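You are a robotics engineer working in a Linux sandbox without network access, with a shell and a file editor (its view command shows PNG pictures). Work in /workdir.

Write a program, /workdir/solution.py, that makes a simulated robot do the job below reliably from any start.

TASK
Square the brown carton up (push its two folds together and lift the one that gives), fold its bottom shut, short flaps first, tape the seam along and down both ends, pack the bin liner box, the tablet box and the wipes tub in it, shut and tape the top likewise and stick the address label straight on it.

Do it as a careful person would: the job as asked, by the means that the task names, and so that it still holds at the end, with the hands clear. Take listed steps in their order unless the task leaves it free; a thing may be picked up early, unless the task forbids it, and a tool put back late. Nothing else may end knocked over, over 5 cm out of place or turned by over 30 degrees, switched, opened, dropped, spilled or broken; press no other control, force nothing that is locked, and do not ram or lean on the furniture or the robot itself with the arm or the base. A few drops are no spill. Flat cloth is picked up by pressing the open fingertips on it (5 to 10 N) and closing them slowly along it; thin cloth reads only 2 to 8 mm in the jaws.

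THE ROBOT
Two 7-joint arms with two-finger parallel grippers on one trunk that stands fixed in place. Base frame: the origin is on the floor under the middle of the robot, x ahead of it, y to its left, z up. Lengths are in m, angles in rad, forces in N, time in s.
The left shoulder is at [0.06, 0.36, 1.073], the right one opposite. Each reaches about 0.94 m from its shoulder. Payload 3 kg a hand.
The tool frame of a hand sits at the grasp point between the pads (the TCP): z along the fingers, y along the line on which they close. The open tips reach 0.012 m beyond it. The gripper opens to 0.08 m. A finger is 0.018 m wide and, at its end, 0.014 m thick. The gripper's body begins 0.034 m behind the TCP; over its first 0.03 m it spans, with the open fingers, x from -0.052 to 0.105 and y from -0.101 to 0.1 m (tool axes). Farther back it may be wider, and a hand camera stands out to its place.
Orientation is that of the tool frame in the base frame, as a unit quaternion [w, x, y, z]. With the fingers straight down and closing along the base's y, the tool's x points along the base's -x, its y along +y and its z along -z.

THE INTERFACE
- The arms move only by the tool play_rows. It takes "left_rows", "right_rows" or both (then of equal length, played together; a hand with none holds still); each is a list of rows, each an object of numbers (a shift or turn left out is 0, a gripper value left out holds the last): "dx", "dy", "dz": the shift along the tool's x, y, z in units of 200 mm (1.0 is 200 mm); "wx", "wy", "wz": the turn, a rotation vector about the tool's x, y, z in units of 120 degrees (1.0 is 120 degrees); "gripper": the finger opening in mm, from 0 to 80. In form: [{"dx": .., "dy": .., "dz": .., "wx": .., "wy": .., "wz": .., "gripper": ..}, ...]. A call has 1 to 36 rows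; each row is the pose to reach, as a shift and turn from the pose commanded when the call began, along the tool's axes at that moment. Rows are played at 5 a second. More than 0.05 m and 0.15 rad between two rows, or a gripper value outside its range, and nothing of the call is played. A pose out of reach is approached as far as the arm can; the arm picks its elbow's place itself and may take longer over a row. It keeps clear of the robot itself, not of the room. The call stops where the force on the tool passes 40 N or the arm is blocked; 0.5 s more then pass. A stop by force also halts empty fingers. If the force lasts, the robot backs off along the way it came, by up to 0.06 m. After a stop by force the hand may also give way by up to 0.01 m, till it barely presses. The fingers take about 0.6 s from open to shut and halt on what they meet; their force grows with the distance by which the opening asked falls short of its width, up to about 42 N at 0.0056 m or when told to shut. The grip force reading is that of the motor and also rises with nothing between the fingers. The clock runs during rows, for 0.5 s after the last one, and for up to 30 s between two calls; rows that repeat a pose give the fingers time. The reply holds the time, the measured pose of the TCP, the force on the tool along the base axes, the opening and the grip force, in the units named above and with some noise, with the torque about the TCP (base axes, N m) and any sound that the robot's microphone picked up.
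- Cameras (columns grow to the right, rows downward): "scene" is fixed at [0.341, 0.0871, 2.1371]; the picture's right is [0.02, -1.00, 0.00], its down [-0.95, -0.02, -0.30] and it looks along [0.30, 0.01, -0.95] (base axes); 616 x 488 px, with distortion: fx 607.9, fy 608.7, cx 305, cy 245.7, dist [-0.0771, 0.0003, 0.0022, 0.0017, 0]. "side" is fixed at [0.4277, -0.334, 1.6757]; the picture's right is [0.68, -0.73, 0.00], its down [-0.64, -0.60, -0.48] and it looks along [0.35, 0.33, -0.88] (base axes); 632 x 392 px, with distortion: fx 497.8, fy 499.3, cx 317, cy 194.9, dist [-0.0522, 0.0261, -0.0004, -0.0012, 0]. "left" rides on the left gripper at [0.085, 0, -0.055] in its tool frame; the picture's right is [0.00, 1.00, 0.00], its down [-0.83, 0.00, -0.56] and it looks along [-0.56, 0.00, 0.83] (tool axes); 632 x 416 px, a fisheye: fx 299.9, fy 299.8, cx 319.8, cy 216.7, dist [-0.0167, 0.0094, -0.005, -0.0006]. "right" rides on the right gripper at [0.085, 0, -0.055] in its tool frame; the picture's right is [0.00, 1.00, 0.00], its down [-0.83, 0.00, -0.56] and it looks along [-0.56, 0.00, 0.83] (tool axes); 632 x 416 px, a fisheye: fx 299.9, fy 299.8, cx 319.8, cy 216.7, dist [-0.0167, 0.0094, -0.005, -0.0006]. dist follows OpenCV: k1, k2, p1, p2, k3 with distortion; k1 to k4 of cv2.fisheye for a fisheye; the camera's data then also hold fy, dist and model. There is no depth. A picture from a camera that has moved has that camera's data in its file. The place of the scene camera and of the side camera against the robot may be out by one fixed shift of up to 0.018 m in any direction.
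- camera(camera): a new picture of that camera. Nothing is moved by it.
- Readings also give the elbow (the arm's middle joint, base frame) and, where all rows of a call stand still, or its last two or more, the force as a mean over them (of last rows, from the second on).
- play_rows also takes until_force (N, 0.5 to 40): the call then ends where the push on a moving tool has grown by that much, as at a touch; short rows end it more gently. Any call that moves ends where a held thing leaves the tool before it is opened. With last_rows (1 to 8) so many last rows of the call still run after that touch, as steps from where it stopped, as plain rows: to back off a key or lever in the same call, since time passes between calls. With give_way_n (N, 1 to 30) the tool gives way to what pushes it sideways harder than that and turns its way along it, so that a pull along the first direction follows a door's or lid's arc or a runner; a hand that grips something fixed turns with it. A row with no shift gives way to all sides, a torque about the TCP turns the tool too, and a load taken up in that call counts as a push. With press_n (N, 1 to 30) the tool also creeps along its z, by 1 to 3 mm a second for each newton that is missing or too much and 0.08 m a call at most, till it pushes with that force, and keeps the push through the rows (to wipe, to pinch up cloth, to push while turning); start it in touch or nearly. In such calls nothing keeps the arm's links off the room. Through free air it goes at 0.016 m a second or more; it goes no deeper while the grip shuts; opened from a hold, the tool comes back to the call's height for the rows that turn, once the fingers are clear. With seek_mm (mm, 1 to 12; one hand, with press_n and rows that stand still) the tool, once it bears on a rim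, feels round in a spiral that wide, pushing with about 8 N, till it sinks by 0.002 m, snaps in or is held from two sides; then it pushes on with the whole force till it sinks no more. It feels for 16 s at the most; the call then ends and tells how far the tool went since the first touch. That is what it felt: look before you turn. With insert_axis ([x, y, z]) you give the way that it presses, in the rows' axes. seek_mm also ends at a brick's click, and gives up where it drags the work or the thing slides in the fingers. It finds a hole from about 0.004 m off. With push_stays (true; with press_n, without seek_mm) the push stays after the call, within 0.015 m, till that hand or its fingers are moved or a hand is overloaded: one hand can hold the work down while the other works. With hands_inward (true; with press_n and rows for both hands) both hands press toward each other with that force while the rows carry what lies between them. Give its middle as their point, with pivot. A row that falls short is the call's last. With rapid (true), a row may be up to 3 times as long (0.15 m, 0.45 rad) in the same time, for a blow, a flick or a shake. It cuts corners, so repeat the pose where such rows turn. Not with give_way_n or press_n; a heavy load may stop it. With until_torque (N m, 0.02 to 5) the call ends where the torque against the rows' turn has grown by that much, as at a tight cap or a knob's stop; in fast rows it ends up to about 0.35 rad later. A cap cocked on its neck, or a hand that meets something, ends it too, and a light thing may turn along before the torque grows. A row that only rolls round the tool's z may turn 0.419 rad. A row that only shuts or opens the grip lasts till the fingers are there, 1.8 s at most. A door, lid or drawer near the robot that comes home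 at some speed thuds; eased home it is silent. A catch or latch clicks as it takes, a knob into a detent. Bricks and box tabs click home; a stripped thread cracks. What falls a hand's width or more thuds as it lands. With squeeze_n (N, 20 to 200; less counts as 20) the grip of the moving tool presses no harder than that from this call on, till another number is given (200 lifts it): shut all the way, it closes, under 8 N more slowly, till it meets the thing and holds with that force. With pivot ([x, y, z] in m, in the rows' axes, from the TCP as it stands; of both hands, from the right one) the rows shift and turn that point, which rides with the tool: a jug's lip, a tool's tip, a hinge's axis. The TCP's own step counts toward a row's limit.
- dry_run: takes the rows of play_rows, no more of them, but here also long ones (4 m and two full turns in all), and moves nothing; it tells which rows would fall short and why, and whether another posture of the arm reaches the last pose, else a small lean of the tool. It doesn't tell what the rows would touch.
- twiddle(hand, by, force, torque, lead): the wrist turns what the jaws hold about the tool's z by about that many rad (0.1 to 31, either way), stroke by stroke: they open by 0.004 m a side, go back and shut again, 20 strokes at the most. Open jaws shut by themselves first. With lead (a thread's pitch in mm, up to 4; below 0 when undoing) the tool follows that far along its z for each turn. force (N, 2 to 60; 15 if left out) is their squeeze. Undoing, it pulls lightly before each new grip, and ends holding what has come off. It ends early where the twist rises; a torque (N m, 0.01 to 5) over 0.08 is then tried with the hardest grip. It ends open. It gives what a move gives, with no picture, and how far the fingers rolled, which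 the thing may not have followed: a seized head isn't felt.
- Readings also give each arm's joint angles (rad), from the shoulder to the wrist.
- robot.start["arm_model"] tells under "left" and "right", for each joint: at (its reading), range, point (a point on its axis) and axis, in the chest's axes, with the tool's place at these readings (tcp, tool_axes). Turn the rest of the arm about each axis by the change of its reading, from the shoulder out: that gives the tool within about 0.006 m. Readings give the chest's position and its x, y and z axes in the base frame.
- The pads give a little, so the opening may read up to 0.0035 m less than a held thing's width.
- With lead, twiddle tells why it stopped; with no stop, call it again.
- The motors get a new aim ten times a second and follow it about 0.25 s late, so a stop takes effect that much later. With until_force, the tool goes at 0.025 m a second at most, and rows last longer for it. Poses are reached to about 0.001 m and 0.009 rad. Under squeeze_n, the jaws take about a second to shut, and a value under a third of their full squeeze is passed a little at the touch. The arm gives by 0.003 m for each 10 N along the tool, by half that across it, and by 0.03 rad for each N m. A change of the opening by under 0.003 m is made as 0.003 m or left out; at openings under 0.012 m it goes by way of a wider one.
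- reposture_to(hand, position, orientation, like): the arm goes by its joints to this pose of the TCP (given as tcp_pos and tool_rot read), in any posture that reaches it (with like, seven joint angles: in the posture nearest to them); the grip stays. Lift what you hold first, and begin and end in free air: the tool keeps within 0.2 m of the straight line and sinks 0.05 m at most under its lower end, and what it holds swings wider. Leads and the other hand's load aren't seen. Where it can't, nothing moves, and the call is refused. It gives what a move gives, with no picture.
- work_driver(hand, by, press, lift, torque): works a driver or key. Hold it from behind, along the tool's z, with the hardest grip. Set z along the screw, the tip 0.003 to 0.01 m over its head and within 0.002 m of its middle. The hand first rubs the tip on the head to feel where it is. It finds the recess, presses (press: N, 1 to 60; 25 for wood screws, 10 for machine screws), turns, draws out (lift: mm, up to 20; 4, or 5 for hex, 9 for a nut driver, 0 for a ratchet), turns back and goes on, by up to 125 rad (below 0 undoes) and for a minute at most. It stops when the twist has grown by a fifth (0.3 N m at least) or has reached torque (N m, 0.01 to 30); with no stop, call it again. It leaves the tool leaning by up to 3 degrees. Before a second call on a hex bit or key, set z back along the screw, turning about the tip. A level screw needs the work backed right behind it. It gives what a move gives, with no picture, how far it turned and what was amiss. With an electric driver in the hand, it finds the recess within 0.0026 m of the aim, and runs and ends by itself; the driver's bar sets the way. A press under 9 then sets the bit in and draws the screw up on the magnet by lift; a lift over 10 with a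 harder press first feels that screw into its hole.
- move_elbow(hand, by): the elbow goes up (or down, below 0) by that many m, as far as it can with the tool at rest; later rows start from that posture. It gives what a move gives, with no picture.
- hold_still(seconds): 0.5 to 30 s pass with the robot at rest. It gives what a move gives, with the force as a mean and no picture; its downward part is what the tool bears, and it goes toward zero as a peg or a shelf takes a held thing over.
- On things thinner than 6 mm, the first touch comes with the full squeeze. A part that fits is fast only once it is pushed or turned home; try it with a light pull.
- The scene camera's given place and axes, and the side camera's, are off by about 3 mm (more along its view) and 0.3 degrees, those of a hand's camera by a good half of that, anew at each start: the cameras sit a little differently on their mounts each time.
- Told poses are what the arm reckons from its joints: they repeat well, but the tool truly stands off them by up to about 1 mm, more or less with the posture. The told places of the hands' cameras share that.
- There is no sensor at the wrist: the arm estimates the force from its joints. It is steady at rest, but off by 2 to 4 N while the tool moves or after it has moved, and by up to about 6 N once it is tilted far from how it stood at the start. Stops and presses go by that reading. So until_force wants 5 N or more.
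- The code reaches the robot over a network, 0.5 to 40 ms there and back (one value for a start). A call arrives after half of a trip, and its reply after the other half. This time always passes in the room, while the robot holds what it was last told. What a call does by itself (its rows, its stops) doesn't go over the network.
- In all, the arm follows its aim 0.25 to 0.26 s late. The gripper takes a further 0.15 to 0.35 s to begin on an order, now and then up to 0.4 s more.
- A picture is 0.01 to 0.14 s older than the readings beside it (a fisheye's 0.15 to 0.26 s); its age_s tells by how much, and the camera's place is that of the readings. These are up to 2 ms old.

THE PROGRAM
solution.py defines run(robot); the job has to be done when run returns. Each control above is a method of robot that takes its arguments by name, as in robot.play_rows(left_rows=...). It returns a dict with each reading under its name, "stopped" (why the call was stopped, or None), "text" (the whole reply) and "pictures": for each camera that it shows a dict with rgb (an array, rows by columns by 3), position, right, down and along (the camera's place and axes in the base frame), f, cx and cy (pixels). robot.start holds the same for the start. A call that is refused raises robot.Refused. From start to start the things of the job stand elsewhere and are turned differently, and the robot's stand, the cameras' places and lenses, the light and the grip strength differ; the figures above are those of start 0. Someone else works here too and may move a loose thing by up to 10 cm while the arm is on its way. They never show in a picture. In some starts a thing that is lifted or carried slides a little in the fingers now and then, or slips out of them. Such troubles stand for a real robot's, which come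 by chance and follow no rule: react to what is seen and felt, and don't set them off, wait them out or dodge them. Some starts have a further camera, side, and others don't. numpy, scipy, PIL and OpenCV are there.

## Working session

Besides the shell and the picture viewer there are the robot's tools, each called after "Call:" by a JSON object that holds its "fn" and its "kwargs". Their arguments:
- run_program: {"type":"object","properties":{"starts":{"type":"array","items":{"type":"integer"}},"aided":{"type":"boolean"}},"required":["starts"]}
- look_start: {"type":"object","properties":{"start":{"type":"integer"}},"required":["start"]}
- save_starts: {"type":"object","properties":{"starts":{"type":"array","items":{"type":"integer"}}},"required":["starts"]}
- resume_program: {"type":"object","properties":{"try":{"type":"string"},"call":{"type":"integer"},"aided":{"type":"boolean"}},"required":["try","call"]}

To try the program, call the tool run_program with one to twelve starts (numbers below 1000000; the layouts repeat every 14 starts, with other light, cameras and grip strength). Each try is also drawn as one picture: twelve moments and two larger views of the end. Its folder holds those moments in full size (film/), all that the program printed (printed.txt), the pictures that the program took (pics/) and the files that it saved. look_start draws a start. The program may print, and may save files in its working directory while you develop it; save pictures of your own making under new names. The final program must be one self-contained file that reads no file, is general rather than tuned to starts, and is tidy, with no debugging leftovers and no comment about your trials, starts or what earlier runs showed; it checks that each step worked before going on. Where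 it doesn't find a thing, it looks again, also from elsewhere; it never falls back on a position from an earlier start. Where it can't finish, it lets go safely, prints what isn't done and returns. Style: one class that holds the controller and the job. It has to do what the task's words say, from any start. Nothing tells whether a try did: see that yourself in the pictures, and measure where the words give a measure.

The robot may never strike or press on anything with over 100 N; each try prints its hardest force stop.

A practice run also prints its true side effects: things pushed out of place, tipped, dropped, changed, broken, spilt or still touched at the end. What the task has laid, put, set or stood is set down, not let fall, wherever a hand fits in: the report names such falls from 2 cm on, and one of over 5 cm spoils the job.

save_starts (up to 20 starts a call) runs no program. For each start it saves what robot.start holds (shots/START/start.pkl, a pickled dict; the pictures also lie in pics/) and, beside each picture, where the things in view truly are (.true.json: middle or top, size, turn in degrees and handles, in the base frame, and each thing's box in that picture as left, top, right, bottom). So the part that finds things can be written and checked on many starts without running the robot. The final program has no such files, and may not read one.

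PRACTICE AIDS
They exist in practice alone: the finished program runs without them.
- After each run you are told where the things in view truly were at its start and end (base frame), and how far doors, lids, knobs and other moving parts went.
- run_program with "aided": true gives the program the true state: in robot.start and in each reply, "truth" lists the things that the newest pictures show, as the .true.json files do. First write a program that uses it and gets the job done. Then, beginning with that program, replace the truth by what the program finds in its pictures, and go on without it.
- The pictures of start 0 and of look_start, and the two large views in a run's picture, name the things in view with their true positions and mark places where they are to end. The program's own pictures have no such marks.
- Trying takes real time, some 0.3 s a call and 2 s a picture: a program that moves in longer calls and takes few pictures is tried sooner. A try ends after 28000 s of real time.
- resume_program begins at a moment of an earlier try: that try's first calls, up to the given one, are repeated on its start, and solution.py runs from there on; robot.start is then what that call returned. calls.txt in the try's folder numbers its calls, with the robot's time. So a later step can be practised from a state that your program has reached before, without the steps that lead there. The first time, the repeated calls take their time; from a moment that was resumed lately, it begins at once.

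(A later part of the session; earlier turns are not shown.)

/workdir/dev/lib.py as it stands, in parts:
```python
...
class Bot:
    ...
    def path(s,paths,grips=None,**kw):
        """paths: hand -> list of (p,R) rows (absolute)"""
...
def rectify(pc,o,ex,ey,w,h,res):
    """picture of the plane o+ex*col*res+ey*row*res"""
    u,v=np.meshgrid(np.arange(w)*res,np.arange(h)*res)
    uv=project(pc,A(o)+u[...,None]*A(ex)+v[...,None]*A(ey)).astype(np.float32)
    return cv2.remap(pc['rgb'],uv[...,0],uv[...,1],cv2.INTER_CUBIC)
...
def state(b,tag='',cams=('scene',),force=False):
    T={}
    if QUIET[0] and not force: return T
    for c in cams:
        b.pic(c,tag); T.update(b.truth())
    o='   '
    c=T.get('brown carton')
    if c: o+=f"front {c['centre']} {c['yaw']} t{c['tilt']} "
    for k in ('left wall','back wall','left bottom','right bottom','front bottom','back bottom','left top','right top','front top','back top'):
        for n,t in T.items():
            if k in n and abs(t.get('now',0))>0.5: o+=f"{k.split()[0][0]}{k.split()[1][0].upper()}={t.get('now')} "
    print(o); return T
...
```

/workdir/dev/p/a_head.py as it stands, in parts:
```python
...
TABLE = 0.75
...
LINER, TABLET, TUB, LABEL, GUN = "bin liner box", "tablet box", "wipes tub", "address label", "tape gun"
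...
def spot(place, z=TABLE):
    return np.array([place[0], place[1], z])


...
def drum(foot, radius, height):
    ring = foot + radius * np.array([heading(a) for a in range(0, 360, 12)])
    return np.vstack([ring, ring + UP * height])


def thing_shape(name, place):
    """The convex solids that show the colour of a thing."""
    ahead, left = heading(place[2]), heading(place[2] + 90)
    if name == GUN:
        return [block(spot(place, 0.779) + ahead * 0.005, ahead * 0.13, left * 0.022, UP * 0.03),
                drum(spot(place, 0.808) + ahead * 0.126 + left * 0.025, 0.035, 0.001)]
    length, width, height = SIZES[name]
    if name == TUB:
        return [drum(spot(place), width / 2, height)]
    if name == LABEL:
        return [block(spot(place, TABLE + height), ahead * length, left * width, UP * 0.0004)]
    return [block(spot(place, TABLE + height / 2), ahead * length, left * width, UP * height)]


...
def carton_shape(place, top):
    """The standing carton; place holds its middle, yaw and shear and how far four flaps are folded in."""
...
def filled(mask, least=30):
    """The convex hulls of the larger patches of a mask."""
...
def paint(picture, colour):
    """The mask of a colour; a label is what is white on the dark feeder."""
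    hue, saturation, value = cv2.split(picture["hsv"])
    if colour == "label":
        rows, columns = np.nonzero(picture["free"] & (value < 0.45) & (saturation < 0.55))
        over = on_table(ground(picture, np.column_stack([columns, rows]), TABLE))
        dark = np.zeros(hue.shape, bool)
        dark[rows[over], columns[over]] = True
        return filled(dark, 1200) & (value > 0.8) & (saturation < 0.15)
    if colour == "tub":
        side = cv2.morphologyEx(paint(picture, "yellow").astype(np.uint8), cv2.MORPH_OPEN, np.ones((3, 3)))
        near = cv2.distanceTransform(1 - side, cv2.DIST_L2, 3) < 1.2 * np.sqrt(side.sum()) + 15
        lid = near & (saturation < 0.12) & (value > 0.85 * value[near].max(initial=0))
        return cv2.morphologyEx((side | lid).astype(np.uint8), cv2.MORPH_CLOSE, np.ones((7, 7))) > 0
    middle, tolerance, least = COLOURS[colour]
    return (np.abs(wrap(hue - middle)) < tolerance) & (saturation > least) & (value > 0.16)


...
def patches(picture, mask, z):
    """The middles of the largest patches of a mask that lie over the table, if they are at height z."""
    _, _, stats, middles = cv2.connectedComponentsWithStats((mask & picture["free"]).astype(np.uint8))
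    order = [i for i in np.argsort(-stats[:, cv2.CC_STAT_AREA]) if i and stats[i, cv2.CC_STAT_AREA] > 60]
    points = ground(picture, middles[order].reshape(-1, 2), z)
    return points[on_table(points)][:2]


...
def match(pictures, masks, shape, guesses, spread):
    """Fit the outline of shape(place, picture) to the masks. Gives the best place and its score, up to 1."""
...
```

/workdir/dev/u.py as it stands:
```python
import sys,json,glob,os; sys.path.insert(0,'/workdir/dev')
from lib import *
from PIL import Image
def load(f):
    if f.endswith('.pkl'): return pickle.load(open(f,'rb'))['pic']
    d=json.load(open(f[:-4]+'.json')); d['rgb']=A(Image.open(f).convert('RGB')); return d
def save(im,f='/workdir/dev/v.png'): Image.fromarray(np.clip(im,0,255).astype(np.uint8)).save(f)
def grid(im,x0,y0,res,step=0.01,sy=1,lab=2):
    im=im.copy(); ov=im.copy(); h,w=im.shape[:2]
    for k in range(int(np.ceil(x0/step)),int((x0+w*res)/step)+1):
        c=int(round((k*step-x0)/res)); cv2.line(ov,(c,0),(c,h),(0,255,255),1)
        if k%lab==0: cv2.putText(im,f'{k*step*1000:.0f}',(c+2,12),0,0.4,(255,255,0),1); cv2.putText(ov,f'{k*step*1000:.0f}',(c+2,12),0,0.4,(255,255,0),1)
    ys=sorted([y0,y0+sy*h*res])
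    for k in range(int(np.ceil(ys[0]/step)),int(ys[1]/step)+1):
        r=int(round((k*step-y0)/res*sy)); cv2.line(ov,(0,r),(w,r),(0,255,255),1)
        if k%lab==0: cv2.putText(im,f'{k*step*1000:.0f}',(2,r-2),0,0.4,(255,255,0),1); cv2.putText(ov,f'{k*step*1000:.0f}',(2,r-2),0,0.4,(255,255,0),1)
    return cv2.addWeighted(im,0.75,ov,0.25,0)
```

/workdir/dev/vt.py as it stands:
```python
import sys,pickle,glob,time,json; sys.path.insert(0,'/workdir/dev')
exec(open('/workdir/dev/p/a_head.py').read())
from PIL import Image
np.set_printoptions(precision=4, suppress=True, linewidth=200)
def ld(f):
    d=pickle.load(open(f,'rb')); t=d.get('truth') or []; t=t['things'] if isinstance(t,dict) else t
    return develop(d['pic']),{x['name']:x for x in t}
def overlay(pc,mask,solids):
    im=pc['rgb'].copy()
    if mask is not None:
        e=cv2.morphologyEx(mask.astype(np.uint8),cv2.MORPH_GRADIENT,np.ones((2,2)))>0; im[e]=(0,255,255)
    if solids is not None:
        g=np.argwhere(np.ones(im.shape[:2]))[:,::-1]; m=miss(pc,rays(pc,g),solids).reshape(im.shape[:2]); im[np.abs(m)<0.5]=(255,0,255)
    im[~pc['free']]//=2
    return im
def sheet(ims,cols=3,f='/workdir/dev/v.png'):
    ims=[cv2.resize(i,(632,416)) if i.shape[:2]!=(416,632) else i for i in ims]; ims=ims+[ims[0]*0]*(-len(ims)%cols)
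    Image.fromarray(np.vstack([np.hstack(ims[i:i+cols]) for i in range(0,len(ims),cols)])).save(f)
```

View /workdir/dev/v.png

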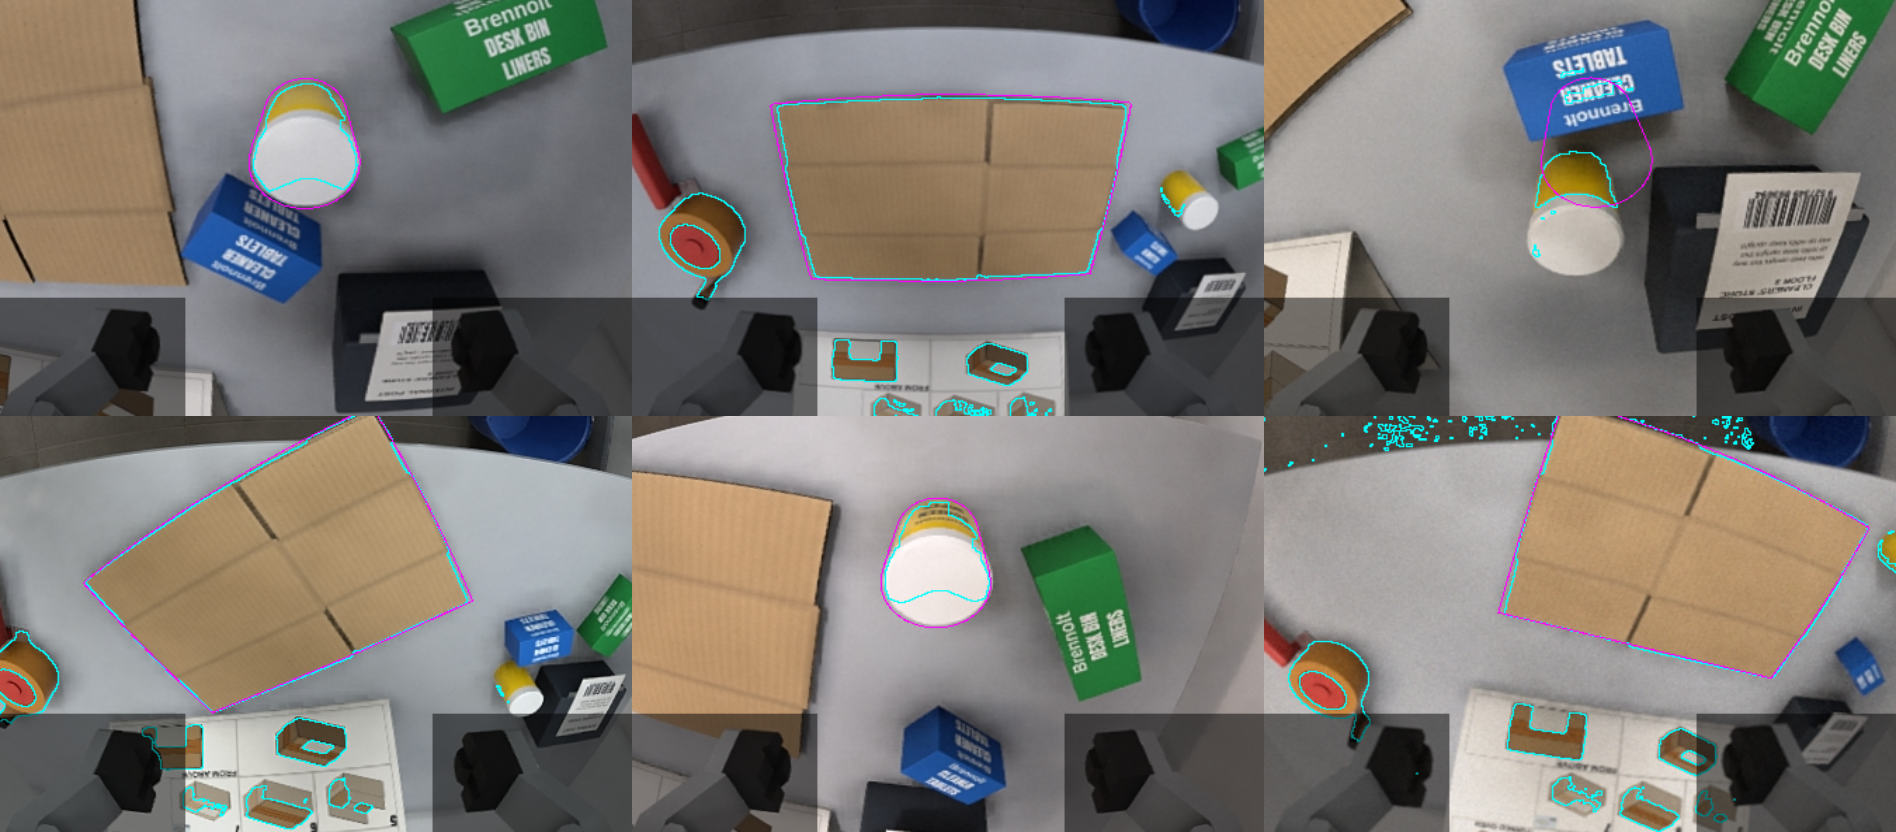

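```bash
cd /workdir; python3 - <<'E'
s=open('dev/p/a_head.py').read()
a=s.index('    if colour == "tub":'); b=s.index('    middle, tolerance, least')
s=s[:a]+'''    if colour == "tub":
        side = filled(paint(picture, "yellow"))
        around = (cv2.distanceTransform(np.uint8(~side), cv2.DIST_L2, 3) < 90) & (saturation < 0.12) & (value > 0.55)
        lid = np.uint8((saturation < 0.15) & (value > 1.17 * np.median(value[around]))) if around.any() else 0
        lid = cv2.morphologyEx(np.uint8(side | lid), cv2.MORPH_OPEN, np.ones((5, 5)))
        return cv2.morphologyEx(lid, cv2.MORPH_CLOSE, np.ones((7, 7))) > 0
'''+s[b:]
s=s.replace("return [drum(spot(place), width / 2, height)]","return [np.vstack([drum(spot(place), 0.022, 0), drum(spot(place, TABLE + height - 0.01), width / 2, 0.01)])]")
open('dev/p/a_head.py','w').write(s)
E
cat > dev/a.py <<'E'
exec(open('/workdir/dev/vt.py').read())
ims=[]
for s in (15,16,17,19):
    o=f'{s} '
    for f in ('p01','p08','p09'):
        pc,T=ld(glob.glob(f'/workdir/runs/045_start{s}/{f}*')[0]); t0=time.time()
        m=paint(pc,'tub'); P=patches(pc,paint(pc,'yellow'),0.78); G=[[p[0],p[1],0] for p in P]; sh=lambda p,_:thing_shape(TUB,p)
        pl,sc=match([pc],[m],sh,G,np.array([0.05,0.05,45])); t=T.get(TUB)
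        if pl is None or t is None: o+=' | -'; continue
        o+=f" | {((pl[:2]-t['centre'][:2])*1000).round(1)} sc {sc:.2f}"
        if f=='p08' or s==19: ims.append(overlay(pc,m,sh(pl,0))[50:370,100:550])
    print(o)
ims=ims[:6]
for f,top,g in (('027_start0/p05_right',0.9265,[0.667,-0.08,0,0,-42,-42,50,50]),('038_start0/p02_right',0.8525,[0.667,-0.08,0,0,-42,-42,50,0]),('034_start0/p03_right_near',0.9265,[0.68,-0.09,0,0,90,90,90,90])):
    pc,T=ld(f'/workdir/runs/{f}.pkl'); m=paint(pc,'brown'); sh=lambda p,_:carton_shape(p,top); t0=time.time()
    pl,sc=match([pc],[m],sh,[g],np.array([0.03,0.03,15,3,20,20,20,20]))
    print(pl,sc,time.time()-t0,[(n[13:],t.get('now',t['centre'] if 'centre' in t else t['top'])) for n,t in T.items() if n.startswith('brown')],T.get('brown carton',{}).get('yaw'))
    ims.append(overlay(pc,m,sh(pl if pl is not None else g,0)))
sheet(ims)
E
python3 dev/a.py
```

```text
15  | [-4.4 -3.7] sc 0.99 | [-4.9 -3.2] sc 0.84 | [-2.5 -2.8] sc 0.46
16  | [-3.8 -2.5] sc 0.97 | [-3.1 -0.5] sc 0.89 | [-5.4  2.3] sc 0.87
17  | [-1.7 -2.1] sc 0.96 | [-1. -2.] sc 0.88 | -
19  | [ 0.3 -5. ] sc 0.84 | [-2.9 -2.9] sc 0.90 | -
[  0.6683  -0.0807  -1.7677   0.8717 -27.3161 -25.4205  50.      50.    ] 0.69415800222079 0.15872645378112793 [('', [0.665, -0.16, 0.876]), ('inside', [0.67, -0.083, 0.921]), ('left bottom flap', 63.5), ('front bottom flap', -34.4), ('back bottom flap', -35.0), ('right bottom flap', 63.4), ('left wall', 87.9), ('back wall', 92.1), ('right wall', 87.9), ('left top flap', -0.0), ('front top flap', 0.7), ('back top flap', 1.1)] -4.0
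[  0.6643  -0.0854  -4.4181   6.5513 -53.201  -11.7329  50.       0.9442] 0.8571781479390175 0.21070528030395508 [('', [0.669, -0.154, 0.802]), ('inside', [0.669, -0.077, 0.758]), ('left top flap', 63.8), ('front top flap', -42.2), ('back top flap', -42.4), ('left wall', 87.5), ('right top flap', 1.0), ('back wall', 92.5), ('left bottom flap', 89.7), ('front bottom flap', 90.0), ('back bottom flap', 90.0), ('right wall', 87.5)] 180.0
[ 0.69   -0.0922 -1.0756 -2.1043 46.2289 78.9998 90.     90.    ] 0.8528890485599665 0.15080785751342773 [('', [0.678, -0.167, 0.876]), ('inside', [0.679, -0.09, 0.921]), ('left wall', 87.5), ('left bottom flap', 90.0), ('left top flap', -0.0), ('back bottom flap', 90.3), ('front bottom flap', 90.3), ('back wall', 92.5), ('back top flap', 0.5), ('right bottom flap', 90.0), ('front top flap', 0.8), ('right wall', 87.5)] 0.0
```

View /workdir/dev/v.png

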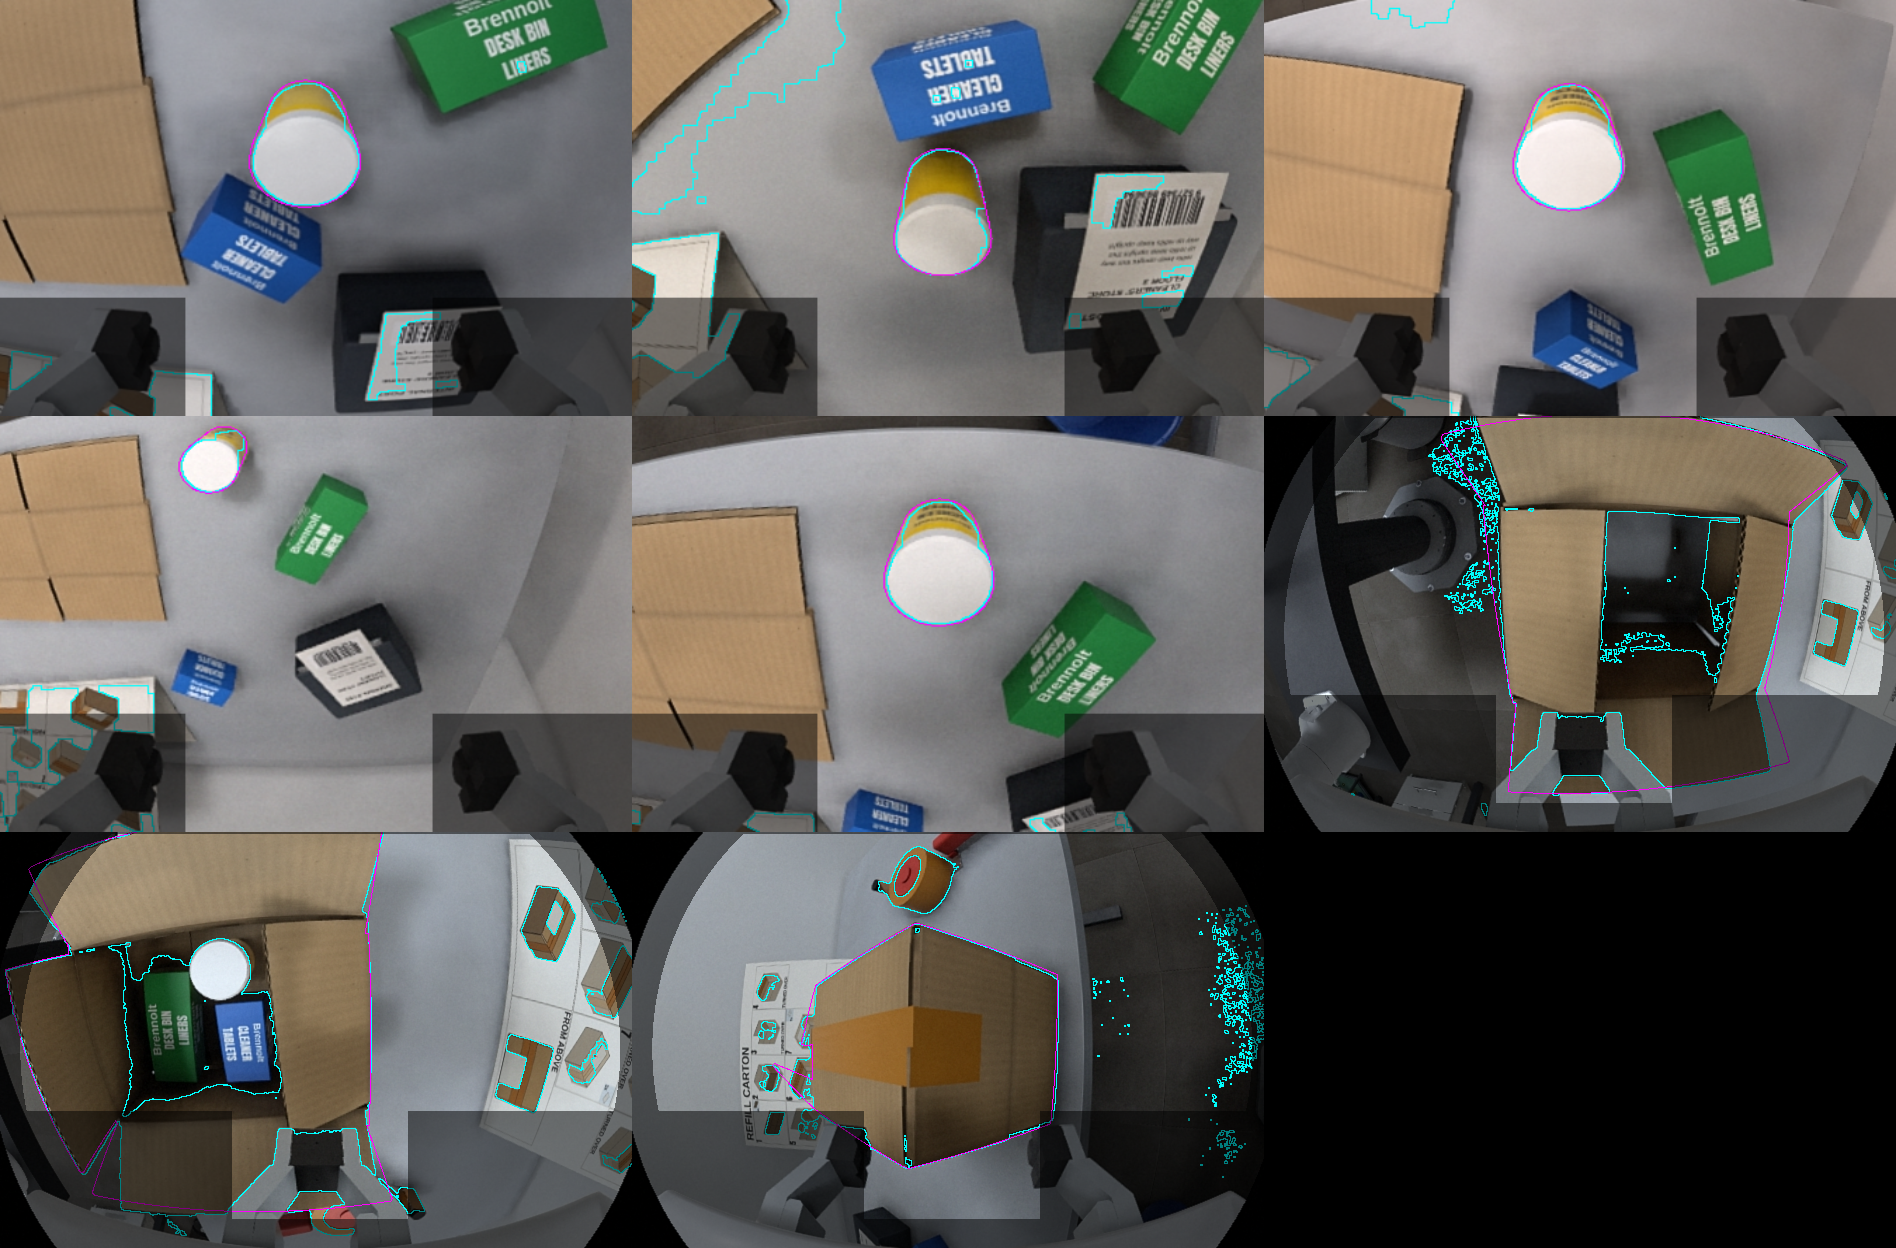

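```bash
cd /workdir; cat > dev/a.py <<'E'
import sys; sys.path.insert(0,'/workdir/dev')
from u import *
pc=load('/workdir/runs/045_start15/p04_right_flat.pkl')
res=0.0003
im=rectify(pc,[0.60,0.16,0.759],[0,-1,0],[1,0,0],1400,940,res)
save(grid(im,-0.16,0.60,res))
E
python3 dev/a.py
```

```text
(no output)
```

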